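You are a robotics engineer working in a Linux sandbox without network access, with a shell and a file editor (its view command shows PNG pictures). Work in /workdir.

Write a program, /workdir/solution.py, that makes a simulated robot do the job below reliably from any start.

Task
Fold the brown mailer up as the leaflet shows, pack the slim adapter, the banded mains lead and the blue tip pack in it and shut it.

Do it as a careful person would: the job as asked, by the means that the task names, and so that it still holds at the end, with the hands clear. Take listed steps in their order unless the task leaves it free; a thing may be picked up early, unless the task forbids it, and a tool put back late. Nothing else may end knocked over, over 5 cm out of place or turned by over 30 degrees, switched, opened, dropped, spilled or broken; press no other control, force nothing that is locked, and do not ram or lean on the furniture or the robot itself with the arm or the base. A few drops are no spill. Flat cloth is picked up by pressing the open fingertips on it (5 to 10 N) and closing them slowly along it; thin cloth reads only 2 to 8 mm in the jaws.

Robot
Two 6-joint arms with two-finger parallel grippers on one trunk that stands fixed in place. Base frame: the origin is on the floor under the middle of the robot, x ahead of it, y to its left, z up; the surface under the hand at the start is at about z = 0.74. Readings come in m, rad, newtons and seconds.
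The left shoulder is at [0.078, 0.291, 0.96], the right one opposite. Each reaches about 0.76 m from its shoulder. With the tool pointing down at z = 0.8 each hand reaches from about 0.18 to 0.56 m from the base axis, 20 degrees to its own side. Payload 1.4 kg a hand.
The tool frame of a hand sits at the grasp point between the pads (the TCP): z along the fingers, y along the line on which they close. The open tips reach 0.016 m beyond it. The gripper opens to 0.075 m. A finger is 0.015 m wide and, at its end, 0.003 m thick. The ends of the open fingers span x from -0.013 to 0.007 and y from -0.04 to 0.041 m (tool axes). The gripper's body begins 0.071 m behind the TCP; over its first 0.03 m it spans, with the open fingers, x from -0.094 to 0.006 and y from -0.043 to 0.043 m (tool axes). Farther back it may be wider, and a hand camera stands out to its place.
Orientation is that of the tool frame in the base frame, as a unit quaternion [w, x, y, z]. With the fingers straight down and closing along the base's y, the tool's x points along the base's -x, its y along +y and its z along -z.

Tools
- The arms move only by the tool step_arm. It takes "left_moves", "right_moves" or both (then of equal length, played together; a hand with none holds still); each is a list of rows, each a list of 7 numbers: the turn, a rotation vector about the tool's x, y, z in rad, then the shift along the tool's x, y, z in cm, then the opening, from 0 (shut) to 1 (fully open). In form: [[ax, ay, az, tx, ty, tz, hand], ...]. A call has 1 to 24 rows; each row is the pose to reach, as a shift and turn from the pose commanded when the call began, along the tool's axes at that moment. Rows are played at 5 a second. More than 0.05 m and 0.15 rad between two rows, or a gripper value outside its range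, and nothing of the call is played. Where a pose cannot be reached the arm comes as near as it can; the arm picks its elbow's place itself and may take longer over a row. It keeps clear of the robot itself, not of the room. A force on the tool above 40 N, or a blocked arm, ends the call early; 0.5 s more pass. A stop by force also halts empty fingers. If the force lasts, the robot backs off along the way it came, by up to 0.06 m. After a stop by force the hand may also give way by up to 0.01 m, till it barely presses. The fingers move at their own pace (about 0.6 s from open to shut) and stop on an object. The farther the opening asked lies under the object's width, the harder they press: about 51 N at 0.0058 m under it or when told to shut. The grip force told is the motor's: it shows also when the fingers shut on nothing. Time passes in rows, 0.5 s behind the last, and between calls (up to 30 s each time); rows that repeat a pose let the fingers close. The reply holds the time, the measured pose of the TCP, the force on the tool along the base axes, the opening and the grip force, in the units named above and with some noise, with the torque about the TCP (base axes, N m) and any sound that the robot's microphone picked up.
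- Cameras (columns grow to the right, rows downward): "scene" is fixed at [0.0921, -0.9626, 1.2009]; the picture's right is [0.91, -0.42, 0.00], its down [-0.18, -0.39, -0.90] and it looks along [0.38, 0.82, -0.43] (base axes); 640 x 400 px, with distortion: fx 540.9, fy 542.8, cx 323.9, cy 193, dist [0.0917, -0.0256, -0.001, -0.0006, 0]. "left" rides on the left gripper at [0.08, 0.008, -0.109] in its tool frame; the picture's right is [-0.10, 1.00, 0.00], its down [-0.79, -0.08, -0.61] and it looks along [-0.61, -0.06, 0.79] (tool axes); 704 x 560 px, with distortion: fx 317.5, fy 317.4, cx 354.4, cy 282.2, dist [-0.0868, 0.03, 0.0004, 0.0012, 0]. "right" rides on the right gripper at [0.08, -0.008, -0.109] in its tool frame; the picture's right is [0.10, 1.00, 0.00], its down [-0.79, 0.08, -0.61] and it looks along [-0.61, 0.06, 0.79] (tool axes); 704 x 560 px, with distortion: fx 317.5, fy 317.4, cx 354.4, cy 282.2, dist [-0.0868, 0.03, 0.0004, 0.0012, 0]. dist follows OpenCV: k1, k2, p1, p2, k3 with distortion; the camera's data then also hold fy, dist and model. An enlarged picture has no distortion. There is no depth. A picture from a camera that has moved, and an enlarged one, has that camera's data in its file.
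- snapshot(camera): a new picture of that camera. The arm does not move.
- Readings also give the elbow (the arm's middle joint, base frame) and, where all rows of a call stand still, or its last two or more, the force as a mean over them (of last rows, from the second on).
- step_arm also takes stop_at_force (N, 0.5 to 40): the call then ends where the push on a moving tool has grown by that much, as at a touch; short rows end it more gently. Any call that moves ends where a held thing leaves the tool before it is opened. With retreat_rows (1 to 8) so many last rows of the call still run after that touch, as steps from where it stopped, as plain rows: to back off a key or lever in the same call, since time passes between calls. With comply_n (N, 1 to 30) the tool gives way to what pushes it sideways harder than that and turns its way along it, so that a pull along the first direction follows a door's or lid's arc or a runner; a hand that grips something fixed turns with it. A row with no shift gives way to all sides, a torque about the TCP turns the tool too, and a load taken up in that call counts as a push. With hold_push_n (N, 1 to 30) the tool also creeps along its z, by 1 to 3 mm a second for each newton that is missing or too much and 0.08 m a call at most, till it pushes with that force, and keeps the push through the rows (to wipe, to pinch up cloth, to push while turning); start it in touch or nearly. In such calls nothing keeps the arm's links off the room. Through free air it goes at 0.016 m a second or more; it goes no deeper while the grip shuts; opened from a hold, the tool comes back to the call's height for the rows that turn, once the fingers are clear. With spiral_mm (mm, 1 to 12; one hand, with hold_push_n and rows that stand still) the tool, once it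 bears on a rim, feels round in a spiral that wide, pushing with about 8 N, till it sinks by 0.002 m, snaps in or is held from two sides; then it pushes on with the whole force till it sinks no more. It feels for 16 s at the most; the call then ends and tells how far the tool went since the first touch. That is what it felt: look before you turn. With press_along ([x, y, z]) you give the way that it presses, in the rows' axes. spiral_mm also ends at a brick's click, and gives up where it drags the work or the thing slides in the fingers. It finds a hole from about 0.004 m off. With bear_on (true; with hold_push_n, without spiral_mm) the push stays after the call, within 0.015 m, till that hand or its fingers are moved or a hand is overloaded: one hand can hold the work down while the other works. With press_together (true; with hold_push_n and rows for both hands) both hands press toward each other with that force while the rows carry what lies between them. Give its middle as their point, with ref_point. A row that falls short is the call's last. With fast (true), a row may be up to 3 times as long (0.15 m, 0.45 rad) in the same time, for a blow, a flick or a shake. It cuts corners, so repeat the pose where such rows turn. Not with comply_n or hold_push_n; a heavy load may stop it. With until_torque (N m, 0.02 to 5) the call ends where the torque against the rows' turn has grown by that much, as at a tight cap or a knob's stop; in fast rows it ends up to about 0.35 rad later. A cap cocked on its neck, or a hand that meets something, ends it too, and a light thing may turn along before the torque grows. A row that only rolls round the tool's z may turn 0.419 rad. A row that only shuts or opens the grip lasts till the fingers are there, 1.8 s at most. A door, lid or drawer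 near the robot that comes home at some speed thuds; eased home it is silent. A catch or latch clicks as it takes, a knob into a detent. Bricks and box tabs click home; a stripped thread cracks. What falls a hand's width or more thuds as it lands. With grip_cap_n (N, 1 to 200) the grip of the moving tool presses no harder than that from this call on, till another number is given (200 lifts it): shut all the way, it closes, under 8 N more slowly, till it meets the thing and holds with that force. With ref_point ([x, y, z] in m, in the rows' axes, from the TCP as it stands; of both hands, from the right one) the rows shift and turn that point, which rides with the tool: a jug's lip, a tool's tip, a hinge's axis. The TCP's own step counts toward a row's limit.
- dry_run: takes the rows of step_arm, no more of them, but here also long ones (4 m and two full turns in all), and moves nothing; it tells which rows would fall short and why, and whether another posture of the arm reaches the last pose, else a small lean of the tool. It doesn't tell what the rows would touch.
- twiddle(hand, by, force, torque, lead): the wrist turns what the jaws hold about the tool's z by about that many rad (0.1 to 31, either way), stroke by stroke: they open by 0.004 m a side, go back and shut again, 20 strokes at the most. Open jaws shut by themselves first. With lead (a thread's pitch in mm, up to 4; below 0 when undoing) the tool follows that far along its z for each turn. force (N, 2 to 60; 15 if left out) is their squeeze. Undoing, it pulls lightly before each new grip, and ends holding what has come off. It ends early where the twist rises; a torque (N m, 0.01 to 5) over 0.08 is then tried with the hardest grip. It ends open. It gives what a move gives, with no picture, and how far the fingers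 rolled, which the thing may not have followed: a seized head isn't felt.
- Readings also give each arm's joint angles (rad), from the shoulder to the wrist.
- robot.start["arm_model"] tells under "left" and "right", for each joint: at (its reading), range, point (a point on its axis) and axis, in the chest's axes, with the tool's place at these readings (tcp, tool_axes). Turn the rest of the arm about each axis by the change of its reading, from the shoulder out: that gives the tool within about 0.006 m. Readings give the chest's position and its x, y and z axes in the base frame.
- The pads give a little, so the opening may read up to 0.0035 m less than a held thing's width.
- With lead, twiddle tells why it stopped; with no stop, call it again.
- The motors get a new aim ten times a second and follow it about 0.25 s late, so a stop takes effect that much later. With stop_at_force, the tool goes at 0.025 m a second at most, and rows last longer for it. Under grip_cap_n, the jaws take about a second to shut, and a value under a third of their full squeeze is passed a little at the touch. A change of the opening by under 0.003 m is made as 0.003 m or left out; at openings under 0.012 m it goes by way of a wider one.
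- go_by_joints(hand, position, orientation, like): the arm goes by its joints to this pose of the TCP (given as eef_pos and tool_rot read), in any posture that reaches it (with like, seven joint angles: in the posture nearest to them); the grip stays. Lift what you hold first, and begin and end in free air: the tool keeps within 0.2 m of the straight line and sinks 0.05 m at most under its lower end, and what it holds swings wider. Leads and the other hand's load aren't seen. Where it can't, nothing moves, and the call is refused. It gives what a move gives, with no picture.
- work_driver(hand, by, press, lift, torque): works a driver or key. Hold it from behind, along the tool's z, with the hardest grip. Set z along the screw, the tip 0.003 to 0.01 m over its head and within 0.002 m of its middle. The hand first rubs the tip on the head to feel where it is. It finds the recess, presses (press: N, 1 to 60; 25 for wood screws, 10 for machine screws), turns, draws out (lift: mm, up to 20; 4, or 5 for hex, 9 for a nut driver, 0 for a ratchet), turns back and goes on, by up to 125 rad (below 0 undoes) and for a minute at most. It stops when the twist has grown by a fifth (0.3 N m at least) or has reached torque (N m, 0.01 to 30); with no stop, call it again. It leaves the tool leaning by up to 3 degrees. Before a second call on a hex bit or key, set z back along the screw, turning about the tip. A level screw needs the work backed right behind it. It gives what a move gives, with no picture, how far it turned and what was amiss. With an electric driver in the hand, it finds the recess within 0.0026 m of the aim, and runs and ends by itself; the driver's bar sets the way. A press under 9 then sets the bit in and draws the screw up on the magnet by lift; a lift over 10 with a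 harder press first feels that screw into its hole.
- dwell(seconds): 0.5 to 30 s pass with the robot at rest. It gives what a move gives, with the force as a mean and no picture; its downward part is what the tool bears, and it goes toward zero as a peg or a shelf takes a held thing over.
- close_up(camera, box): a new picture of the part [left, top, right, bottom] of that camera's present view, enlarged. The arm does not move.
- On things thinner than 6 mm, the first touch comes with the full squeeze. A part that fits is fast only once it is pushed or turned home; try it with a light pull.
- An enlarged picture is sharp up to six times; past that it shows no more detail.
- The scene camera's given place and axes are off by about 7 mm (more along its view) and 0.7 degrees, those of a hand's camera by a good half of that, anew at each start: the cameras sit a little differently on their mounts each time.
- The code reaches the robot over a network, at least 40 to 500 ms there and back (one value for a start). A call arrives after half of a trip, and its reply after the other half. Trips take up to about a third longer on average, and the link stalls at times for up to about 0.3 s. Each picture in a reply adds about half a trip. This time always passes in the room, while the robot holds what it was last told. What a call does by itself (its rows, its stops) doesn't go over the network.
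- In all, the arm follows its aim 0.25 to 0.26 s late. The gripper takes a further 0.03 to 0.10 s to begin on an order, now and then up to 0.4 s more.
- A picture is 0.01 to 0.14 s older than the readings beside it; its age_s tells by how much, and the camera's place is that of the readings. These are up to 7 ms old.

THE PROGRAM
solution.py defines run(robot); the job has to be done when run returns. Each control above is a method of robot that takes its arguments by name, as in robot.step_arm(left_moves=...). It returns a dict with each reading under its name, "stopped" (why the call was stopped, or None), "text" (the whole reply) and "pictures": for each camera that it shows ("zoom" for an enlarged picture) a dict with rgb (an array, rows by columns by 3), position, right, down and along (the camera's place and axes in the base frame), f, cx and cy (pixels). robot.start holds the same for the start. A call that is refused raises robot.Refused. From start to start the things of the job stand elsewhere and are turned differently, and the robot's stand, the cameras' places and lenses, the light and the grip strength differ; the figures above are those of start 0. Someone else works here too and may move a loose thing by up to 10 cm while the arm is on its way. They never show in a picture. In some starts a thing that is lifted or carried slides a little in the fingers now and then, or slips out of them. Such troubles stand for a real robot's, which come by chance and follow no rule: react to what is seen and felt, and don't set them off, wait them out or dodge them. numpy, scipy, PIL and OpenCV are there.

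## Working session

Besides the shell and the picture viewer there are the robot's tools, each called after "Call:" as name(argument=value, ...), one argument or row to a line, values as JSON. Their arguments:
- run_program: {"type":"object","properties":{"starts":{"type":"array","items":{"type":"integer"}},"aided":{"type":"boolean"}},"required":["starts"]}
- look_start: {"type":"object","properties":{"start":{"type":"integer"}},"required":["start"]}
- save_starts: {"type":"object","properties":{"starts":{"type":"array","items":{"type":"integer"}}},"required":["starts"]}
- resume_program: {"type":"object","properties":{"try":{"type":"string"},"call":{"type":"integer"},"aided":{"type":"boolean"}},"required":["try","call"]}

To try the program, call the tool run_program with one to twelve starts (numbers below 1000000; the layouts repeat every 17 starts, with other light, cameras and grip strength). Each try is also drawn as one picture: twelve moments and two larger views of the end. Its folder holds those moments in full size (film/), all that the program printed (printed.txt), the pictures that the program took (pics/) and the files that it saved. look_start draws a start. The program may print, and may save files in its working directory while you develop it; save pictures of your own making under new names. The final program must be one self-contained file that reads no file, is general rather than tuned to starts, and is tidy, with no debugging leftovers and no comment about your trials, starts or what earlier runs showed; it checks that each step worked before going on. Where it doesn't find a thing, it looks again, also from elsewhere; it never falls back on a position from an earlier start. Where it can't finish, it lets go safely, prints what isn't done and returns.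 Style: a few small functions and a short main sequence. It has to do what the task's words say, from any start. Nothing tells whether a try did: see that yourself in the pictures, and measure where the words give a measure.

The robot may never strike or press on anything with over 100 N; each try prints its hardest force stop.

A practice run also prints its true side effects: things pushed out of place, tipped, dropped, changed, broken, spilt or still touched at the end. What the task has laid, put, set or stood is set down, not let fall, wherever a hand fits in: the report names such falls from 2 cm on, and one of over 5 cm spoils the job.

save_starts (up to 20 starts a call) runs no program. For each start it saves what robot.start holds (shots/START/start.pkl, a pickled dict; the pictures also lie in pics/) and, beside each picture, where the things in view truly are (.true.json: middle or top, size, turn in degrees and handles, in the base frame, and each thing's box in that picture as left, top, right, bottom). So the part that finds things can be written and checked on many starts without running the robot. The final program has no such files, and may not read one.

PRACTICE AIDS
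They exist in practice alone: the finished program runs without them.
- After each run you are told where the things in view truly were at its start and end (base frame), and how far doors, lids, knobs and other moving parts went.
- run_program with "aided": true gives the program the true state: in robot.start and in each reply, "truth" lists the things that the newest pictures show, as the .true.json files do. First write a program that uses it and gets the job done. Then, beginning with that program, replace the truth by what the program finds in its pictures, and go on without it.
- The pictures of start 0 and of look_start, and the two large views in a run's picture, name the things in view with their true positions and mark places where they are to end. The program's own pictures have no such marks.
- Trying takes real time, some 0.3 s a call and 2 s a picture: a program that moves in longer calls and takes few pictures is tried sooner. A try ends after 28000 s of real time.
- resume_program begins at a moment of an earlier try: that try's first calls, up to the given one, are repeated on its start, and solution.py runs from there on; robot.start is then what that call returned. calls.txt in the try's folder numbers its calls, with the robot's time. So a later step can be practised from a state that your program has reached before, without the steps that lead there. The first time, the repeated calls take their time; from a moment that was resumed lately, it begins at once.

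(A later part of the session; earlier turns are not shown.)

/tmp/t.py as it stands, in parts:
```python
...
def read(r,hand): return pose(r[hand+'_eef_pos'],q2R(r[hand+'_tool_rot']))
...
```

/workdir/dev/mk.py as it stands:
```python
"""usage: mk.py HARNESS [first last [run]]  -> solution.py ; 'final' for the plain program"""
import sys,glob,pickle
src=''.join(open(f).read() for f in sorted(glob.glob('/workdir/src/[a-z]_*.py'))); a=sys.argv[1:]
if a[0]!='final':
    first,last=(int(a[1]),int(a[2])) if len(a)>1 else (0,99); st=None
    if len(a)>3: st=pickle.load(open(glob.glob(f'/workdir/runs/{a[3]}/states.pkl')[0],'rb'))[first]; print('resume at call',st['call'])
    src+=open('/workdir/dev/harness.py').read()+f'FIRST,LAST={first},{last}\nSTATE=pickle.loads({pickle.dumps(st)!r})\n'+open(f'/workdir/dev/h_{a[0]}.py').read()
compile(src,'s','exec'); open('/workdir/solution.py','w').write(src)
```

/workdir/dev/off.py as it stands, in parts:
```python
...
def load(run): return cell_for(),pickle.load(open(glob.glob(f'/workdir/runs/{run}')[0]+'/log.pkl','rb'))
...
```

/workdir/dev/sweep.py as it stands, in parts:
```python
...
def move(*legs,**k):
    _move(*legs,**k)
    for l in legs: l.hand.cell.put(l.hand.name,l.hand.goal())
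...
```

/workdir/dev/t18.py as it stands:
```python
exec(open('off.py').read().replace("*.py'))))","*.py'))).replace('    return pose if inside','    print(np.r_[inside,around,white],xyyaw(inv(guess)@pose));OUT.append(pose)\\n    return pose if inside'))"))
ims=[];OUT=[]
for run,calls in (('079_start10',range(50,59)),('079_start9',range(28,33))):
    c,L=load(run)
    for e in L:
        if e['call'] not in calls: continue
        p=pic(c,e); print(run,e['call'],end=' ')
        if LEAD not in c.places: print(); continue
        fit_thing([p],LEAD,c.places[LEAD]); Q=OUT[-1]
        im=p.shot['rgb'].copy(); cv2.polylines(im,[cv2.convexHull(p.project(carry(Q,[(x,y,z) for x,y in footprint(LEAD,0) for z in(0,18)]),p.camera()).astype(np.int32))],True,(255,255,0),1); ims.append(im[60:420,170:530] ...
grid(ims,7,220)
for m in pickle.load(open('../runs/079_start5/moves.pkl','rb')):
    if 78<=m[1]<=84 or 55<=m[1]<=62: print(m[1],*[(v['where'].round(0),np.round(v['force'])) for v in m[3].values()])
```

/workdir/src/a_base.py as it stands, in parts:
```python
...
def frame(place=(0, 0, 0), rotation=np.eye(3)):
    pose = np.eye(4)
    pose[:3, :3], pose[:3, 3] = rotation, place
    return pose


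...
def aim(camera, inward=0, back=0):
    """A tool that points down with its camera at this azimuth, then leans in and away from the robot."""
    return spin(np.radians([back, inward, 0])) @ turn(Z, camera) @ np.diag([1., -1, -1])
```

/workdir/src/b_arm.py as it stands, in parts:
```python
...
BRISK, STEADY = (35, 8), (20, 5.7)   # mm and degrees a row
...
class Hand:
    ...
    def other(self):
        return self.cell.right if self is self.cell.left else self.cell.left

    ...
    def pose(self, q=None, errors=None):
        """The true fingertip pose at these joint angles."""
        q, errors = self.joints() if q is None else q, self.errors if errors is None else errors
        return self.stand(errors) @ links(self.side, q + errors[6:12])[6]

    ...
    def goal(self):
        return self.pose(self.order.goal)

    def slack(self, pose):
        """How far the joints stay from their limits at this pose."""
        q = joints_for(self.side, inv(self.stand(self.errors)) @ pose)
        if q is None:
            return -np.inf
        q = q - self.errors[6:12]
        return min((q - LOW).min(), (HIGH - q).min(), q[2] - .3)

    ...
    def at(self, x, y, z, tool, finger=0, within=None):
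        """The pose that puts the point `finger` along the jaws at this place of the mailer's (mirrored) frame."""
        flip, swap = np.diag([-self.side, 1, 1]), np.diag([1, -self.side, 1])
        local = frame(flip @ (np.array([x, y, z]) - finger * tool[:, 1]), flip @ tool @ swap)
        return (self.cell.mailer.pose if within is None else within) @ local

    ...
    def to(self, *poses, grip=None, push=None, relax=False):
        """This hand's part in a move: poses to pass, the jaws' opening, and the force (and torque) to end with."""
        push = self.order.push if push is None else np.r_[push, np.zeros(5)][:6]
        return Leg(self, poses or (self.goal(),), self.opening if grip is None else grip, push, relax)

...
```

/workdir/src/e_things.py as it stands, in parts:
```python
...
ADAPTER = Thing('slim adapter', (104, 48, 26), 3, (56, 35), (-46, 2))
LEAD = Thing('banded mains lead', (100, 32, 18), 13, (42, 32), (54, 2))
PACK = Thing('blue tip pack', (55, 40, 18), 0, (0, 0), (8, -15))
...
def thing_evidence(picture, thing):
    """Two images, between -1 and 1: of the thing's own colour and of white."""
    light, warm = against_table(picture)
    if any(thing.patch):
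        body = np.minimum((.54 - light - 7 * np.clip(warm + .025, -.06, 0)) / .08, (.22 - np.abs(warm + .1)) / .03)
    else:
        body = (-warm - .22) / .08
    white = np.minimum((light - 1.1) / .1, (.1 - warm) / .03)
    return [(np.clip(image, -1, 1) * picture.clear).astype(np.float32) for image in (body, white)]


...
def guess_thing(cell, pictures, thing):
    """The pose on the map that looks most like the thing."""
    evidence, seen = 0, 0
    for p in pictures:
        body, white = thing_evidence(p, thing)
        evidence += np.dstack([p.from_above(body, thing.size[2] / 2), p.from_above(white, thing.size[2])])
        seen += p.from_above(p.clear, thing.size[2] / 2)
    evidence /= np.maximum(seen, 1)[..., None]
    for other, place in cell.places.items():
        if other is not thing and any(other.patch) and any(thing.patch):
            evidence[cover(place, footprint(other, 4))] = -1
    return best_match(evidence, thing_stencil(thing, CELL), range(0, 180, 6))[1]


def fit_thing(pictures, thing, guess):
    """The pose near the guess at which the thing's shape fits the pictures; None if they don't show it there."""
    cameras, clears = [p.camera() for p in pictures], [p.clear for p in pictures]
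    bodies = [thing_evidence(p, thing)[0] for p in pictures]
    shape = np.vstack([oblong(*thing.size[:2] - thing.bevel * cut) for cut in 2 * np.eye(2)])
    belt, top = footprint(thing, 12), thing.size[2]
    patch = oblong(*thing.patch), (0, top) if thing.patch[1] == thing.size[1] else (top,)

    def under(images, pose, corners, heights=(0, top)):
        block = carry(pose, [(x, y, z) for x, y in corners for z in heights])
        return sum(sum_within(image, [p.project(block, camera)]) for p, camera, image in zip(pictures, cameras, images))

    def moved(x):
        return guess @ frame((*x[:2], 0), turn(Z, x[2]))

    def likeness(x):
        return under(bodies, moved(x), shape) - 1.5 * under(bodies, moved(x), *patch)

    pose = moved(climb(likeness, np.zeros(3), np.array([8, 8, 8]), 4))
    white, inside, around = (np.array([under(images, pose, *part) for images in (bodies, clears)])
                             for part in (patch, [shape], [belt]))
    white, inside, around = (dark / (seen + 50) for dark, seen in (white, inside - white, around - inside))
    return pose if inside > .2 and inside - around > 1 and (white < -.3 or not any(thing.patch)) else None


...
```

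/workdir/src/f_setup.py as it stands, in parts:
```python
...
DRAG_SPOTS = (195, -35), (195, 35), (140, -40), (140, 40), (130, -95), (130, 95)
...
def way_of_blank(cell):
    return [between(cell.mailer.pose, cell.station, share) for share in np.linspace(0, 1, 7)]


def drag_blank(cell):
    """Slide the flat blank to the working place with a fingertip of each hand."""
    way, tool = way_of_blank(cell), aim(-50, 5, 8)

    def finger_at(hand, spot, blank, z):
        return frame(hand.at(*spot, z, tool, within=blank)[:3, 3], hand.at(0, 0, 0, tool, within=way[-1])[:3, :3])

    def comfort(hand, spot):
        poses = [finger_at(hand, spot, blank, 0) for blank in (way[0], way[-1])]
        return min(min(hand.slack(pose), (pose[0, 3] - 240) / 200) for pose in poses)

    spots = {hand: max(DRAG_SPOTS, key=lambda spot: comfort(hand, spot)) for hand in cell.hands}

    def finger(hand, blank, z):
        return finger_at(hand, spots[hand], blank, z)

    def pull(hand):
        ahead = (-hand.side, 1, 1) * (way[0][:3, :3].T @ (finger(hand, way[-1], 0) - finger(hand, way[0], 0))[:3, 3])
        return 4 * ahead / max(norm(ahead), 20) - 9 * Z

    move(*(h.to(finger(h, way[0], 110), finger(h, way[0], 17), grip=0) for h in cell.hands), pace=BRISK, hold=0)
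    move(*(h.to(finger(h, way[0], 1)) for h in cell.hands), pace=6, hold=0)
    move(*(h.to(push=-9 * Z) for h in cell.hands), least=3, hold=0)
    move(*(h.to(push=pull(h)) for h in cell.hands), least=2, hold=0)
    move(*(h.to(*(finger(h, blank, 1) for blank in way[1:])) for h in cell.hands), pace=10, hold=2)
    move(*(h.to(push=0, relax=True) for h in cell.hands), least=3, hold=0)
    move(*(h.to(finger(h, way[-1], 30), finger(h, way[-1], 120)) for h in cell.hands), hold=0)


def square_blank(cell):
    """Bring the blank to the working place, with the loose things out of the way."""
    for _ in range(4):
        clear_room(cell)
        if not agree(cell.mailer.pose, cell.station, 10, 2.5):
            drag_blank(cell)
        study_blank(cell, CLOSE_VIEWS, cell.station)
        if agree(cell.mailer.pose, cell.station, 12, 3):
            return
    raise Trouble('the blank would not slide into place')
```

View /workdir/pics/a.png

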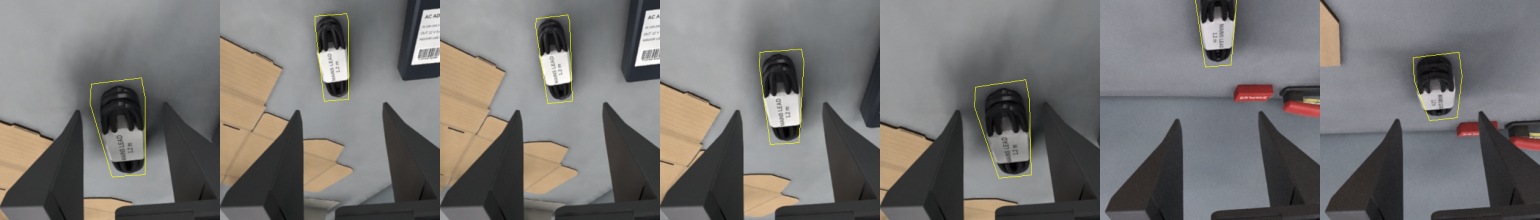

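```bash
cd /workdir; python3 - <<'E'
s=open('src/e_things.py').read()
s=s.replace("(0, top) if thing.patch[1] == thing.size[1] else (top,)","(top / 2, top) if thing is LEAD else (top,)")
s=s.replace("(white < -.3 or not any(thing.patch))","(white < inside - .5 or thing is PACK)").replace("if any(thing.patch):\n        body","if thing is not PACK:\n        body").replace("if other is not thing and any(other.patch) and any(thing.patch):","if {thing, other} == {ADAPTER, LEAD}:")
open('src/e_things.py','w').write(s)
s=open('src/f_setup.py').read()
i=s.index('def drag_blank'); j=s.index('def square_blank')
s=s[:i]+'''def on_blank(hand, spot, blank, z=1):
    """The pose of a finger on a spot of the blank; the tool stays square to the robot."""
    return frame(hand.at(*spot, z, np.eye(3), within=blank)[:3, 3],
                 hand.at(0, 0, 0, aim(-50, 5, 8), within=hand.cell.station)[:3, :3])


def drag_spot(hand, way):
    """The spot of the blank that the hand reaches best all along the way."""
    def comfort(pose):
        return min(hand.slack(pose), (pose[0, 3] - 240) / 200)

    return max(DRAG_SPOTS, key=lambda spot: min(comfort(on_blank(hand, spot, blank)) for blank in way))


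def drag_blank(cell):
    """Slide the flat blank to the working place with a fingertip of each hand."""
    way, hands = way_of_blank(cell), cell.hands
    paths = {h: [on_blank(h, drag_spot(h, way), blank) for blank in way] for h in hands}

    def left_to_go(hand):
        return (paths[hand][-1] - hand.pose())[:3, 3] * (1, 1, 0)

    def pull(hand):
        ahead = (-hand.side, 1, 1) * (left_to_go(hand) @ way[0][:3, :3])
        return 5 * ahead / max(norm(ahead), 10) - 8 * Z

    move(*(h.to(*(frame(z * Z) @ paths[h][0] for z in (110, 16)), grip=0) for h in hands), pace=BRISK, hold=0)
    move(*(h.to(paths[h][0]) for h in hands), pace=6, hold=0)
    move(*(h.to(push=-8 * Z) for h in hands), least=3, hold=0)
    move(*(h.to(push=pull(h)) for h in hands), least=2, hold=0)
    move(*(h.to(*paths[h][1:]) for h in hands), pace=10)
    for _ in range(3):
        if max(norm(left_to_go(h)) for h in hands) > 3:
            move(*(h.to(frame(np.clip(left_to_go(h), -15, 15)) @ h.goal()) for h in hands), pace=6)
    move(*(h.to(paths[h][-1], push=0, relax=True) for h in hands), least=3, hold=0)
    move(*(h.to(frame(120 * Z) @ h.goal()) for h in hands), hold=0)


'''+s[j:]
open('src/f_setup.py','w').write(s)
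E
python3 dev/mk.py truth; cd dev; python3 t18.py | head -7
```

```text
079_start10 50 [ 0.81 -0.58 -0.48] [-2.5 -1.5  1. ]
079_start10 52 [ 0.77 -0.89 -0.75] [ 0.  0. -1.]
079_start10 54 [ 0.78 -0.86 -0.75] [1. 1. 0.]
079_start10 56 [ 0.79 -0.8  -0.63] [ 0.  0. -1.]
079_start10 58 [ 0.83 -0.55 -0.48] [-2.   0.5  4. ]
079_start9 30 [ 0.58 -0.98 -0.68] [-1.  6. -1.]
079_start9 32 [ 0.55 -0.97 -0.57] [-1.5  0.5 -4. ]
```

Call:
run_program(
  starts=[10,9,5],
  aided=true,
)

```text
start 10: the program ran to its end; ended at 245 s after 161 calls; force stops 0; side effects: sample box is still touched; picture: runs/080_start10/film.png
truly, at the start (base frame, m): brown mailer middle [0.269, 0.052, 0.741], turned -103.0 degrees; slim adapter middle [0.318, 0.469, 0.753], turned 101.0 degrees; brown mailer inside top [0.273, 0.051, 0.743], turned -103.0 degrees; banded mains lead middle [0.508, 0.243, 0.749], turned 123.0 degrees; blue tip pack middle [0.32, -0.291, 0.749], turned 89.0 degrees; brown mailer left inner wall middle [0.317, 0.258, 0.741], turned to 0.0 degrees (shut 90.0, open 0.0); brown mailer right outer wall middle [0.238, -0.082, 0.741], turned to 0.0 degrees (shut 90.0, open 0.0); brown mailer left wall top middle [0.309, 0.222, 0.741], turned to 0.0 degrees (shut 90.0, open 0.0); brown mailer right back ear middle [0.334, -0.095, 0.741], turned to 0.0 degrees (shut 90.0, open 0.0); brown mailer right wall top middle [0.23, -0.119, 0.741], turned to 0.0 degrees (shut 90.0, open 0.0); brown mailer left outer wall middle [0.3, 0.186, 0.741], turned to 0.0 degrees (shut 90.0, open 0.0); brown mailer back wall middle [0.365, 0.03, 0.741], turned to -0.0 degrees (shut 90.0, open 0.0); brown mailer right inner wall middle [0.221, -0.154, 0.741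], turned to 0.0 degrees (shut 90.0, open 0.0); brown mailer right front ear middle [0.146, -0.052, 0.741], turned to -0.0 degrees (shut 90.0, open 0.0); brown mailer left front ear middle [0.204, 0.199, 0.741], turned to -0.0 degrees (shut 90.0, open 0.0); brown mailer front wall middle [0.174, 0.074, 0.741], turned to 0.0 degrees (shut 90.0, open 0.0)
truly, at the end (base frame, m): brown mailer middle [0.354, 0.087, 0.741], turned -92.0 degrees; slim adapter middle [0.513, 0.372, 0.753], turned -60.0 degrees; brown mailer inside top [0.358, 0.087, 0.743], turned -92.0 degrees; banded mains lead middle [0.307, 0.495, 0.749], turned -145.0 degrees; blue tip pack middle [0.372, -0.353, 0.749], turned -179.0 degrees; brown mailer front wall middle [0.256, 0.091, 0.742], turned to 0.1 degrees (shut 90.0, open 0.0); brown mailer left outer wall middle [0.359, 0.225, 0.742], turned to 0.1 degrees (shut 90.0, open 0.0); brown mailer back wall middle [0.452, 0.084, 0.741], turned to 0.0 degrees (shut 90.0, open 0.0); brown mailer right front ear middle [0.253, -0.038, 0.742], turned to 0.2 degrees (shut 90.0, open 0.0); brown mailer left back ear middle [0.455, 0.211, 0.749], turned to 15.3 degrees (shut 90.0, open 0.0); brown mailer left wall top middle [0.361, 0.262, 0.742], turned to -0.6 degrees (shut 90.0, open 0.0); brown mailer left front ear middle [0.262, 0.219, 0.742], turned to 0.0 degrees (shut 90.0, open 0.0); brown mailer right outer wall middle [0.349, -0.05, 0.742], turned to 0.1 degrees (shut 90.0, open 0.0); brown mailer left inner wall middle [0.362, 0.299, 0.742], turned to 0.6 degrees (shut 90.0, open 0.0); brown mailer right wall top middle [0.348, -0.088, 0.742], turned to -1.2 degrees (shut 90.0, open 0.0); brown mailer right back ear middle [0.446,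 -0.045, 0.746], turned to 9.6 degrees (shut 90.0, open 0.0)
truly, parts that move: brown mailer left inner wall turns from 90 (shut) to 0 (open) degrees: 0 at the start, 0 to 0.7 on the way, 0.6 at the end; brown mailer right outer wall turns from 90 (shut) to 0 (open) degrees: 0 at the start, -0.1 to 0.2 on the way, 0.1 at the end; brown mailer left wall top turns from 90 (shut) to 0 (open) degrees: 0 at the start, -0.6 to 0 on the way, -0.6 at the end; brown mailer right back ear turns from 90 (shut) to 0 (open) degrees: 0 at the start, -0.1 to 35.1 on the way, 9.6 at the end; brown mailer right wall top turns from 90 (shut) to 0 (open) degrees: 0 at the start, -1.4 to 1 on the way, -1.2 at the end; brown mailer left outer wall turns from 90 (shut) to 0 (open) degrees: 0 at the start, 0 to 0.2 on the way, 0.1 at the end; brown mailer back wall turns from 90 (shut) to 0 (open) degrees: -0 at the start, -0 to 0.1 on the way, 0 at the end; brown mailer right inner wall turns from 90 (shut) to 0 (open) degrees: 0 at the start, 0 to 41.2 on the way, 15.3 at the end
  cal 0.43 [8]
  STOP 1.square_blank: 24 stopped in row 6 (left hand): the held thing left the tool; the comman
  slim a (15, 0) False aim [532. 372. -60.] true off [-167.9 -117.6  156.8] seen off None
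  slim a (15, 0) True aim [532. 372. -60.] true off [ 4.1 -5.5 -1.2] seen off [-0.5 -3.5 -3. ]
  banded (15, 0) True aim [328. 496.  30.] true off [  -3.3   -1.6 -176.2] seen off [-1.5  0.   2. ]
  blue t (15, 0) True aim [ 380. -352.    0.] true off [ -6.6  -4.2 179.8] seen off [-3.5 -5.   0.5]
  drag [-49.2  76.6  14.1] went [-51.6  77.4  11.2]
  cal 0.62 [8, 10]
station [365.  80. -90.] at [367.4  82.9 -92.5] gauge [11.4 -2.1 -0.9] 2 [8, 10]
2.gauge: 106 [-0.  0. -0.] 
3.prise_flap:r 116 [ 1.  -1.   0.2] riw15
4.prise_back_ear:r 126 [-1.   1.  -0.2] rbe10
5.prise_flap:l 136 [-5.  -0.1 -0.3] 
6.prise_back_ear:l 146 [ 3.  -0.9 -0. ] lbe15
7.prise_front:r 156 [ 0.  -1.  -0.3] 
FAIL 8.raise_front:r 161 ['raise_front:1095', 'go:260', 'move:315'] Trouble('an arm fell short')
t 245 calls 161 real 226

start 9: the program ran to its end; ended at 416 s after 260 calls; force stops 1, the hardest at 40 N; side effects: sample box left back ear is still touched; sample box right inner is still touched; picture: runs/080_start9/film.png
truly, at the start (base frame, m): brown mailer middle [0.352, -0.076, 0.741], turned -104.0 degrees; slim adapter middle [0.37, 0.348, 0.753], turned -65.0 degrees; brown mailer inside top [0.356, -0.077, 0.743], turned -104.0 degrees; banded mains lead middle [0.645, 0.092, 0.749], turned 14.0 degrees; blue tip pack middle [0.432, -0.449, 0.749], turned -12.0 degrees; brown mailer right outer wall middle [0.319, -0.21, 0.741], turned to 0.0 degrees (shut 90.0, open 0.0); brown mailer right back ear middle [0.415, -0.225, 0.741], turned to 0.0 degrees (shut 90.0, open 0.0); brown mailer right wall top middle [0.31, -0.246, 0.741], turned to 0.0 degrees (shut 90.0, open 0.0); brown mailer back wall middle [0.447, -0.1, 0.741], turned to -0.0 degrees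 (shut 90.0, open 0.0); brown mailer right inner wall middle [0.301, -0.282, 0.741], turned to 0.0 degrees (shut 90.0, open 0.0); brown mailer right front ear middle [0.227, -0.178, 0.741], turned to -0.0 degrees (shut 90.0, open 0.0); brown mailer front wall middle [0.257, -0.053, 0.741], turned to 0.0 degrees (shut 90.0, open 0.0); brown mailer right lid wing middle [0.514, -0.237, 0.741], turned to 0.0 degrees (shut 90.0, open 0.0); brown mailer left front ear middle [0.289, 0.072, 0.741], turned to -0.0 degrees (shut 90.0, open 0.0); brown mailer lid middle [0.541, -0.123, 0.741], turned to -0.0 degrees (shut 90.0, open 0.0); brown mailer left outer wall middle [0.385, 0.057, 0.741], turned to 0.0 degrees (shut 90.0, open 0.0)
truly, at the end (base frame, m): brown mailer middle [0.383, 0.005, 0.741], turned -90.0 degrees; slim adapter middle [0.373, 0.429, 0.753], turned 2.0 degrees; brown mailer inside top [0.387, 0.005, 0.743], turned -90.0 degrees; banded mains lead middle [0.526, 0.377, 0.749], turned -57.0 degrees; blue tip pack middle [0.432, -0.449, 0.749], turned -12.0 degrees; brown mailer right wall top middle [0.382, -0.096, 0.813], turned to 24.4 degrees (shut 90.0, open 0.0); brown mailer left back ear middle [0.418, 0.106, 0.774], turned to 87.9 degrees (shut 90.0, open 0.0); brown mailer right inner wall middle [0.382, -0.061, 0.812], turned to 70.4 degrees (shut 90.0, open 0.0); brown mailer right outer wall middle [0.382, -0.098, 0.776], turned to 91.0 degrees (shut 90.0, open 0.0); brown mailer right front ear middle [0.329, -0.092, 0.784], turned to 94.8 degrees (shut 90.0, open 0.0); brown mailer left outer wall middle [0.383, 0.143, 0.742], turned to 0.6 degrees (shut 90.0, open 0.0); brown mailer right back ear middle [0.419, -0.084, 0.774],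 turned to 112.1 degrees (shut 90.0, open 0.0); brown mailer left front ear middle [0.33, 0.107, 0.784], turned to 86.1 degrees (shut 90.0, open 0.0); brown mailer right lid wing middle [0.445, -0.113, 0.873], turned to -0.1 degrees (shut 90.0, open 0.0); brown mailer left lid wing middle [0.447, 0.122, 0.873], turned to 0.1 degrees (shut 90.0, open 0.0); brown mailer left wall top middle [0.383, 0.18, 0.742], turned to -0.6 degrees (shut 90.0, open 0.0)
truly, parts that move: brown mailer right outer wall turns from 90 (shut) to 0 (open) degrees: 0 at the start, -0.1 to 91 on the way, 91 at the end; brown mailer right back ear turns from 90 (shut) to 0 (open) degrees: 0 at the start, -0.1 to 172 on the way, 112.1 at the end; brown mailer right wall top turns from 90 (shut) to 0 (open) degrees: 0 at the start, -1.4 to 29.5 on the way, 24.4 at the end; brown mailer back wall turns from 90 (shut) to 0 (open) degrees: -0 at the start, -0.2 to 90 on the way, 90 at the end; brown mailer right inner wall turns from 90 (shut) to 0 (open) degrees: 0 at the start, 0 to 70.4 on the way, 70.4 at the end; brown mailer right front ear turns from 90 (shut) to 0 (open) degrees: -0 at the start, -0 to 166.7 on the way, 94.8 at the end; brown mailer front wall turns from 90 (shut) to 0 (open) degrees: 0 at the start, 0 to 123.6 on the way, 63.1 at the end; brown mailer right lid wing turns from 90 (shut) to 0 (open) degrees: 0 at the start, -2.8 to 0.2 on the way, -0.1 at the end
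  cal 0.5 [8]
  slim a (15, 0) True aim [380. 432.   0.] true off [-1.9 -4.7  1.9] seen off [0.5 0.  1. ]
  banded (35, 0) True aim [532. 372. -60.] true off [-3.1  0.7  2.9] seen off [-5.  4.  1.]
  drag [-82.4   9.1  14.1] went [-75.9  15.1  13.7]
  cal 0.68 [8, 10]
station [385.   0. -90.] at [390.1  -6.3 -90.2] gauge [ 5.1 -0.3  0. ] 2 [8, 10]
2.gauge: 71 [-0.  0. -0.] 
3.prise_flap:r 81 [2.  0.  0.3] riw16
4.prise_back_ear:r 91 [-2. -0.  0.] rbe14
5.prise_flap:l 101 [1. 0. 0.] liw14
6.prise_back_ear:l 111 [ 2.   1.  -0.6] lbe14
7.prise_front:r 121 [ 0.  -1.  -0.6] f12
8.raise_front:r 143 [0.  0.  0.3] f58
9.fold_front_ear:r 163 [ 3.   0.  -0.3] rfe90
10.fold_front_ear:l 183 [-8.9 -3.2  0.6] f63 lfe87
11.fold_back_ear:r 203 [-0.  1. -0.] rbe92
12.fold_back_ear:l 223 [-0.   0.  -0.1] lbe93
14.half_rest:r 238 [-0.9 -6.   0.3] b90 lbe88
16.half_rest:r 243 [4.  9.  3.9] lbe84
  STOP 17.roll_wall:r 259 stopped in row 4 (right hand): the held thing left the tool; the comma
  STOP 17.roll_wall:r 260 stopped in row 6 (right hand): the force on the tool passed its limit 
FAIL 17.roll_wall:r 260 ['roll_wall:1205', 'work:1190', 'move:316', 'move:315'] Trouble('stopped in row 6 (right hand): the force on the tool passed its limit at 40 N (the readings are from after the stop); the commanded pose is now the measured one')
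t 416 calls 260 real 415

start 5: the program ran to its end; ended at 94 s after 58 calls; force stops 0; side effects: sample tips is still touched; picture: runs/080_start5/film.png
truly, at the start (base frame, m): brown mailer middle [0.426, -0.01, 0.741], turned -45.0 degrees; slim adapter middle [0.343, 0.263, 0.753], turned -17.0 degrees; brown mailer inside top [0.429, -0.007, 0.743], turned -45.0 degrees; banded mains lead middle [0.522, 0.371, 0.749], turned 173.0 degrees; blue tip pack middle [0.39, -0.286, 0.749], turned 1.0 degrees; brown mailer left back ear middle [0.404, 0.15, 0.741], turned to 0.0 degrees (shut 90.0, open 0.0); brown mailer left inner wall middle [0.277, 0.141, 0.741], turned to 0.0 degrees (shut 90.0, open 0.0); brown mailer left wall top middle [0.303, 0.115, 0.741], turned to 0.0 degrees (shut 90.0, open 0.0); brown mailer left outer wall middle [0.329, 0.088, 0.741], turned to 0.0 degrees (shut 90.0, open 0.0); brown mailer left lid wing middle [0.482, 0.211, 0.741], turned to 0.0 degrees (shut 90.0, open 0.0); brown mailer left front ear middle [0.266, 0.014, 0.741], turned to -0.0 degrees (shut 90.0, open 0.0); brown mailer front wall middle [0.356, -0.079, 0.741], turned to 0.0 degrees (shut 90.0, open 0.0); brown mailer back wall middle [0.496, 0.059, 0.741], turned to -0.0 degrees (shut 90.0, open 0.0); brown mailer lid middle [0.564, 0.127, 0.741], turned to -0.0 degrees (shut 90.0, open 0.0); brown mailer right front ear middle [0.447, -0.17, 0.741], turned to -0.0 degrees (shut 90.0, open 0.0); brown mailer right outer wall middle [0.522, -0.108, 0.741], turned to 0.0 degrees (shut 90.0, open 0.0)
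truly, at the end (base frame, m): brown mailer middle [0.426, -0.01, 0.741], turned -45.0 degrees; slim adapter middle [0.39, 0.434, 0.753], turned 0.0 degrees; brown mailer inside top [0.429, -0.007, 0.743], turned -45.0 degrees; banded mains lead middle [0.523, 0.411, 0.749], turned 123.0 degrees; blue tip pack middle [0.293, -0.336, 0.766], turned 0.0 degrees; brown mailer right front ear middle [0.447, -0.17, 0.741], turned to -0.0 degrees (shut 90.0, open 0.0); brown mailer left wall top middle [0.303, 0.115, 0.741], turned to 0.0 degrees (shut 90.0, open 0.0); brown mailer left outer wall middle [0.329, 0.088, 0.741], turned to 0.0 degrees (shut 90.0, open 0.0); brown mailer left back ear middle [0.404, 0.15, 0.741], turned to 0.0 degrees (shut 90.0, open 0.0); brown mailer left inner wall middle [0.277, 0.141, 0.741], turned to 0.0 degrees (shut 90.0, open 0.0); brown mailer front wall middle [0.356, -0.079, 0.741], turned to 0.0 degrees (shut 90.0, open 0.0); brown mailer left front ear middle [0.266, 0.014, 0.741], turned to -0.0 degrees (shut 90.0, open 0.0); brown mailer left lid wing middle [0.482, 0.211, 0.741], turned to 0.0 degrees (shut 90.0, open 0.0); brown mailer back wall middle [0.496, 0.059, 0.741], turned to -0.0 degrees (shut 90.0, open 0.0); brown mailer lid middle [0.564, 0.127, 0.741], turned to -0.0 degrees (shut 90.0, open 0.0); brown mailer right outer wall middle [0.522, -0.108, 0.741], turned to 0.0 degrees (shut 90.0, open 0.0)
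truly, parts that move: brown mailer left back ear turns from 90 (shut) to 0 (open) degrees: 0 at the start, 0 to 0 on the way, 0 at the end; brown mailer left inner wall turns from 90 (shut) to 0 (open) degrees: 0 at the start, 0 to 0 on the way, 0 at the end; brown mailer left wall top turns from 90 (shut) to 0 (open) degrees: 0 at the start, 0 to 0 on the way, 0 at the end; brown mailer left outer wall turns from 90 (shut) to 0 (open) degrees: 0 at the start, 0 to 0 on the way, 0 at the end; brown mailer left lid wing turns from 90 (shut) to 0 (open) degrees: 0 at the start, 0 to 0 on the way, 0 at the end; brown mailer left front ear turns from 90 (shut) to 0 (open) degrees: -0 at the start, -0 to -0 on the way, -0 at the end; brown mailer front wall turns from 90 (shut) to 0 (open) degrees: 0 at the start, 0 to 0 on the way, 0 at the end; brown mailer back wall turns from 90 (shut) to 0 (open) degrees: -0 at the start, -0 to -0 on the way, -0 at the end
  cal 0.74 [8]
  close_in failed slim adapter 20 75
  slim a (15, 0) True aim [380. 432.   0.] true off [0.8 3.1 0.6] seen off [ 2.   4.  -0.5]
  banded (15, 0) True aim [516. 412. -60.] true off [  -2.3   -0.9 -176.4] seen off [-3.  0. -3.]
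FAIL 1.square_blank: 58 ['square_blank:847', 'clear_room:980', 'park:970', 'set_down:1430', 'set_down:940', 'go:260', 'move:315'] Trouble('an arm fell short')
t 94 calls 58 real 83
```

```bash
cd /workdir/dev; cat > mv.py <<'E'
import sys,pickle,glob,numpy as np
np.set_printoptions(precision=0,suppress=True,linewidth=200)
for m in pickle.load(open(glob.glob(f'/workdir/runs/{sys.argv[1]}/moves.pkl')[0],'rb')):
    if int(sys.argv[2])<=m[1]<=int(sys.argv[3]): print(m[1],m[0][:12],*[f"{h[0]} {v['where']} w{v['width']:.1f} F{np.array(v['force'])}" for h,v in m[3].items()],*m[4:])
E
python3 mv.py 080_start9 122 141; python3 mv.py 080_start10 157 161; python3 mv.py 080_start10 127 133;python3 mv.py 080_start10 107 113; grep -n "^def raiseF\|^def Fraise\|^def sweep\|^def .*F" exp.py; sed -n 161p ../runs/080_start10/calls.txt
```

```text
122 8.raise_fron l [46. 13. 68.] w0.0 F[-4.  3.  1.] r [  47. -111.   71.] w75.0 F[ 1. -0.  2.]
123 8.raise_fron l [38.  2. 11.] w0.0 F[0. 1. 1.]
124 8.raise_fron l [35.  8.  6.] w0.0 F[-1.  2.  5.]
125 8.raise_fron l [37.  8.  3.] w0.0 F[-1.  2. 24.]
126 8.raise_fron r [  45. -103.   19.] w75.0 F[-2. -1.  9.]
127 8.raise_fron r [  45. -101.   18.] w75.0 F[-8. -4. 10.]
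128 8.raise_fron l [38.  5.  2.] w0.0 F[ 1.  1. 25.] r [ 41. -90.  45.] w75.0 F[-2. -2. -4.]
129 8.raise_fron l [38.  5.  2.] w0.0 F[ 3.  2. 25.] r [ 42. -77.  58.] w75.0 F[-4.  1. -5.]
130 8.raise_fron l [38.  5.  2.] w0.0 F[ 3.  2. 25.] r [ 42. -67.  67.] w75.0 F[-6. -0. -2.]
131 8.raise_fron l [38.  5.  2.] w0.0 F[ 2.  2. 25.] r [ 42. -53.  75.] w75.0 F[-7. -4.  2.]
132 8.raise_fron l [38.  5.  2.] w0.0 F[ 2.  2. 25.] r [ 42. -34.  78.] w75.0 F[-7. -2.  1.]
133 8.raise_fron l [38.  5.  2.] w0.0 F[ 2.  2. 25.] r [ 43. -15.  76.] w75.0 F[-6. -2.  2.]
134 8.raise_fron l [38.  5.  2.] w0.0 F[ 0.  2. 26.] r [42.  1. 69.] w75.0 F[-6. -2.  3.]
135 8.raise_fron r [ 54. -15.  41.] w0.0 F[0. 0. 2.]
136 8.raise_fron l [37.  8.  3.] w0.0 F[-1.  2. 27.] r [ 57. -20.  19.] w0.0 F[-4. -2.  2.]
137 8.raise_fron r [ 58. -24.   7.] w0.0 F[-6. -4. 12.]
138 8.raise_fron r [ 46. -87.  91.] w0.0 F[ 0.  0. -2.]
139 8.raise_fron l [35.  9.  7.] w0.0 F[0. 2. 5.]
140 8.raise_fron l [ 33.  15. 103.] w0.0 F[-0. -0. -1.]
141 8.raise_fron l [188. -54. 201.] w74.6 F[ 3. -2.  2.] r [174. -45. 200.] w74.8 F[-4. -1. -1.]
157 8.raise_fron l [43. 15. 70.] w0.0 F[-3.  1.  1.] r [ 45. -98.  68.] w74.5 F[0. 1. 2.]
158 8.raise_fron l [36. -0. 15.] w0.0 F[1. 1. 0.]
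159 8.raise_fron l [34.  7.  7.] w0.0 F[-1.  2.  6.]
160 8.raise_fron l [36.  7.  5.] w0.0 F[-0.  2. 25.]
161 8.raise_fron r [ 45. -94.  61.] w74.5 F[-0.  0.  2.]
127 5.prise_flap l [207.  -9.  11.] w75.0 F[ 1. -1.  1.]
128 5.prise_flap l [207.  -1.   7.] w74.8 F[-1. -2. 11.]
129 5.prise_flap l [208.  -1.   7.] w74.2 F[-3. -6. 26.]
130 5.prise_flap l [211.  -2.   6.] w62.5 F[-3. -1. 22.]
131 5.prise_flap l [188.   0.   9.] w9.5 F[-1.  0.  7.]
132 5.prise_flap l [211.   0.  33.] w74.2 F[-1.  2.  5.]
133 5.prise_flap l [216.   1.  70.] w74.7 F[ 2. -1. -2.]
107 3.prise_flap r [218.   9.   8.] w75.0 F[0. 0. 2.]
108 3.prise_flap r [218.   9.   4.] w74.8 F[-1. -2.  9.]
109 3.prise_flap r [218.   8.   3.] w74.8 F[-1.  0. 22.]
110 3.prise_flap r [213.   7.   3.] w64.2 F[-1. -3. 21.]
111 3.prise_flap r [203.   9.  24.] w60.4 F[-2. -2. 16.]
112 3.prise_flap r [208.   9.  31.] w74.8 F[-3. -3.  4.]
113 3.prise_flap r [221.   6.  69.] w75.0 F[ 4.  3. -1.]
10:def state(A,r=None,full=False):
44:def at(h,x,y,z,R,fy=0,F=None):
118:def sweep(A,h,hinge,d,R,fy,upto,ft,g=None,rend=50,name=None,dth=15,fr0=2.5,slide=45):
161 244.6 s step_arm
```

```bash
cd /workdir/dev; sed -n 1,125p exp.py | cut -c1-330
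```

```text
B=pose([.366,-.027,.740],Rz(-78))
def ori(az,lean=0,toward=0):
    """camera side at azimuth az; tool points `lean` degrees from straight down toward azimuth `toward`"""
    return Rz(toward)@Ry(-lean)@Rz(az-toward)@np.diag([1.,-1,-1])
def tip(x,y,z,R,off=(0,0,.014)):
    return B@pose(np.array([x,y,z])/1000-R@off,R)
SH={'brown mailer ':'','right ':'R','left ':'L','front ':'F','back ':'B','outer wall':'out','inner wall':'in','wall top':'top','lid wing':'wing',' wall':'','wall':'',' ':''}
def fB(*f): return B[:3,:3]@f
LAST={}
def state(A,r=None,full=False):
    r=r or A.r; out=[]
    for t in r.get('truth',[]):
        n=t['name']
        if n=='brown mailer':
            c=inv(B)@[*t['centre'],1]; out.insert(0,f"box {c[0]*1000:.0f},{c[1]*1000:.0f},{c[2]*1000:.0f} y{t['yaw']:.0f} t{t['tilt']}")
        elif 'now' in t and abs(t['now']-(0 if full else LAST.get(n,0)))>1.2:
            LAST[n]=t['now']
            for a,b in SH.items(): n=n.replace(a,b)
            out.append(f"{n} {t['now']:.0f}")
    return ' | '.join(out)
def tippos(A,h,off=(0,0,.014)): return (1000*(inv(B)@A.true(h)@[*off,1])[:3]).round(1)
def rep(A,tag,*hs): print(A.n,tag,*[f"{h[0]}({','.join('%.1f'%v for v in tippos(A,h))}) P({','.join('%.1f'%v for v in B[:3,:3].T@A.push(h))})" for h in hs],'::',state(A))
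def look(A,name,w=110,at=(0,0,30)):
    p=A.robot.start['pictures']['scene'] if 'scene' in A.robot.start.get('pictures',{}) else SCENE
    d=(B@[*np.array(at)/1000,1])[:3]-p['position']; u=p['cx']+p['f']*(d@p['right'])/(d@p['along']); v=p['cy']+p['f']*(d@p['down'])/(d@p['along'])
    r=A.zoom([max(0,int(u-w)),max(0,int(v-w/1.6)),int(u+w),int(v+w/1.6)],f'z{A.n:03d}_{name}'); print('   look',name,state(A,r))
SCENE={'position':np.array([0.0921,-0.9626,1.2009]),'right':np.array([0.9055,-0.4243,0.]),'down':np.array([-0.1833,-0.3911,-0.9019]),'along':np.array([0.3827,0.8167,-0.4319]),'f':540.9,'cx':323.9,'cy':193.0}
def sync(A):
    """blank frame from the truth"""
    global B
    T={t['name']:t for t in A.r['truth']}; m=T['brown mailer']; yaw=np.radians(m['yaw'])
    for a,b in [('left outer wall','right outer wall')]:
        a,b='brown mailer '+a,'brown mailer '+b
        if a in T and b in T:
            d=np.array(T[b]['pivot'])-T[a]['pivot']; yaw=np.arctan2(d[1],d[0])
    B=pose([*m['centre'][:2],.740],rv([0,0,yaw])); print('   B',m['centre'],np.degrees(yaw).round(1))
def run(robot):
    A=Arms(robot,CAL,STATE)
    try:
        sync(A); main(A)
    finally: A.save()
L_,R_='left','right'
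def aim(az,inward=0,back=0): return rv(np.radians([back,inward,0]))@Rz(az)@np.diag([1.,-1,-1])
def at(h,x,y,z,R,fy=0,F=None):
    s=-SIDE[h]; M=np.diag([s,1,1]); N=np.diag([1,s,1])
    p=np.array([x,y,z])/1000-R@[0,fy/1000,.014]
    return (B if F is None else F)@pose(M@p,M@R@N)
def fH(h,x,y,z): return B[:3,:3]@[-SIDE[h]*x,y,z]
def where(A,h,fy=0):
    s=-SIDE[h]; return (1000*(inv(B)@A.true(h)@[0,s*fy/1000,.014,1])[:3]*[s,1,1]).round(1)
QUIET=[0]
def rp(A,tag,*hs):
    if QUIET[0] and tag not in('off','let','hold','pinch'): return
    o=[]
    for h in hs:
        h,fy=(h,0) if isinstance(h,str) else h
        o.append(f"{h[0]}({','.join('%.1f'%v for v in where(A,h,fy))}) P({','.join('%.0f'%v for v in B[:3,:3].T@A.push(h)*[-SIDE[h],1,1])})")
    print(A.n,f"{A.r['t']:.0f}s",tag,*o,'::',state(A))
Z3=np.zeros(3)
FAST=dict(step=.035,turn=.14)
def press(A,h,x,y,R,n,fy=0,z=3):
    A.move({h:at(h,x,y,z+14,R,fy)},hold=0,**FAST)
    A.move({h:at(h,x,y,z-2,R,fy)},step=.006,hold=0)
    A.move({},force={h:[0,0,-n]},least=3,hold=0)
def unpress(A,h,up=40):
    A.move({},force={h:Z3},relax=[h],hold=0,least=2)
    A.move({h:pose([0,0,up/1000])@A.goal[h]},hold=0)
def trick(A,h,x,y,d,R,fy,L,top,holder=None,N=11,D=7,tries=3,skew=0,name='front wall',step=.006):
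    """edge point x,y; d inward unit; L lever; top = angle"""
    d=np.array(d,float); e=d+skew*np.array([-d[1],d[0]]); P=lambda s,z:at(h,x+s*d[0],y+s*d[1],z,R,fy); F=lambda n,z:fH(h,n*e[0],n*e[1],z)
    hold=A.force[holder][:3].copy(); S=lambda:((where(A,h,fy)[:2]-[x,y])@d).round(1); Z=lambda:where(A,h,fy)[2]
    for k in range(tries):
        A.move({h:P(-5,12)},grip={h:1},hold=0,**FAST); A.move({h:P(-5,-3)},step=.006); o=['land',S(),Z()]
        A.move({h:P(0,-3)},force={h:F(N,-D),holder:hold-F(N*.3,0)},relax=[h],least=4); o+=['seat',S(),Z()]
        A.move({},force={h:F(6,0)},least=2,hold=0); o+=['unl',S(),Z()]
        s0,z0=S(),Z(); t=np.radians(top)*np.array([.25,.6,1])
        A.move({h:[P(L*(1-np.cos(a)),z0+L*np.sin(a)) for a in t]},step=step); o+=['lift',S(),Z(),'ang',ang(A,name)]
        rad=np.hypot(L-S()+s0,Z()-z0); print(A.n,name,*o,'dr',(rad-L).round(1),state(A).split('|')[0])
        A.move({h:P(-10,z0+L*np.sin(t[-1]))},force={h:Z3,holder:hold},least=3,hold=0)
        if rad>L-8: return True
def arcB(th,r,x=72,off=6):
    t=np.radians(th); return x,64+r*np.cos(t)+off*np.sin(t),1.5+r*np.sin(t)-off*np.cos(t)
def mount(h):
    s=SIDE[h]; R=np.array([[-.0975*s,.9952,0],[-.787,-.077*s,-.612],[-.609,-.0597*s,.791]]).T; u,_,vt=np.linalg.svd(R); return pose([.08,.008*s,-.109],u@vt)
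def tipzoom(A,h,fy,name,w=50,x=.003):
    Y=(inv(mount(h))@[x,-SIDE[h]*fy/1000,.014,1])[:3]; u=354+317*Y[0]/Y[2]; v=282+317*Y[1]/Y[2]
    A.zoom([int(u-w),int(v-w*.8),int(u+w),int(v+w*.8)],f'z{A.n:03d}_{name}',h)
def ang(A,n='front wall'):
    for t in A.r['truth']:
        if t['name']=='brown mailer '+n: return t['now']
def slow(A,h,x,y,d,o,fy,L,g,name,zs,n1=6,skew=0,step=.003):
    d=np.array(d,float); e=d+skew*np.array([-d[1],d[0]]); P=lambda s,z:at(h,x+s*d[0],y+s*d[1],z,o,fy); F=lambda n,z:fH(h,n*e[0],n*e[1],z); hold=A.force[g][:3].copy()
    A.move({h:P(-5,12)},grip={h:1},hold=0,**FAST); A.move({h:P(-5,-3)},step=.006)
    A.move({h:P(0,-3)},force={h:F(11,-7),g:hold-F(3,0)},relax=[h],least=4)
    A.move({},force={h:F(n1,0)},least=2); rp(A,'unl',(h,fy))
    for z in zs:
        A.move({h:P(L-np.sqrt(L*L-z*z),z)},step=step); rp(A,f'z{z}',(h,fy)); print('      F',A.r[h+'_contact_force'])
        if ang(A,name)<1 and z>4: break
    A.move({h:P(-10,z)},force={h:Z3,g:hold},least=3); rp(A,'free',(h,fy))
def wrench(T,f,fy,h):
    f=np.array(f,float); return np.r_[f,np.cross(T[:3,1]*-SIDE[h]*fy/1000,f)]
def pinch(A,h,x,y,d,R0,top,name,W=16,N=5.5,gap=3,lean=3,fwd=0):
    d=np.array([*d,0.]); fy=37.5*np.sign(R0[:,1]@d); x,y=[x,y]+(75-gap)*d[:2]
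    P=lambda z,a:at(h,x,y,z,rv(np.radians(a)*np.cross([0,0,1],d))@R0,fy)
    def say(t): print('  ',A.n,name,t,where(A,h,fy),where(A,h,-fy),'w',A.r[h+'_gripper_width'],A.r[h+'_gripper_force'],ang(A,name))
    A.move({h:[P(40,-lean),P(14,-lean)]},grip={h:1},hold=0,**FAST); A.move({h:P(0,-lean)},step=.006,hold=1); say('touch')
    A.move({},force={h:wrench(P(1,-lean),fH(h,*(fwd*d-[0,0,W])),fy,h)},least=3,hold=0); say('land')
    A.move({h:P(0,-2)},grip={h:0},grip_cap_n=N,least=4,hold=2); say('grip')
    fy*=A.r[h+'_gripper_width']/.075
    A.move({h:P(0,top)},turn=.06); say('up')
    A.move({},grip={h:1},force={h:Z3},least=2,hold=0)
    A.move({h:[P(25,top),P(70,0)]},hold=0,**FAST); rp(A,'off',(h,fy))

def edge(th,L,s,lam):
    """(distance outward from the hinge, height) of a fingertip that overlaps the panel's free edge by s"""
    t=np.radians(th); l=np.radians(min(lam,90-th))
    return L*np.cos(t)+1.5*np.sin(t)-s*np.sin(l),1.5+L*np.sin(t)-1.5*np.cos(t)-s*np.cos(l)
def sweep(A,h,hinge,d,R,fy,upto,ft,g=None,rend=50,name=None,dth=15,fr0=2.5,slide=45):
    """hinge point (x,y), d = unit direction in which the flat panel points"""
    d=np.array(d,float); hold=A.force[g][:3].copy() if g else None
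    for k in range(20):
        w=where(A,h,fy); u,z=(w[:2]-hinge)@d,w[2]-1.5; a0=np.degrees(np.arctan2(z,u)); r=np.hypot(u,z)
        if k:
            if not QUIET[0]: print('   ',A.n,name,f'ft{ft} a{a0:.0f} r{r:.0f}',(B[:3,:3].T@A.push(h)).round(0),state(A))
            if a0<last+.6*dth: ft+=1
```

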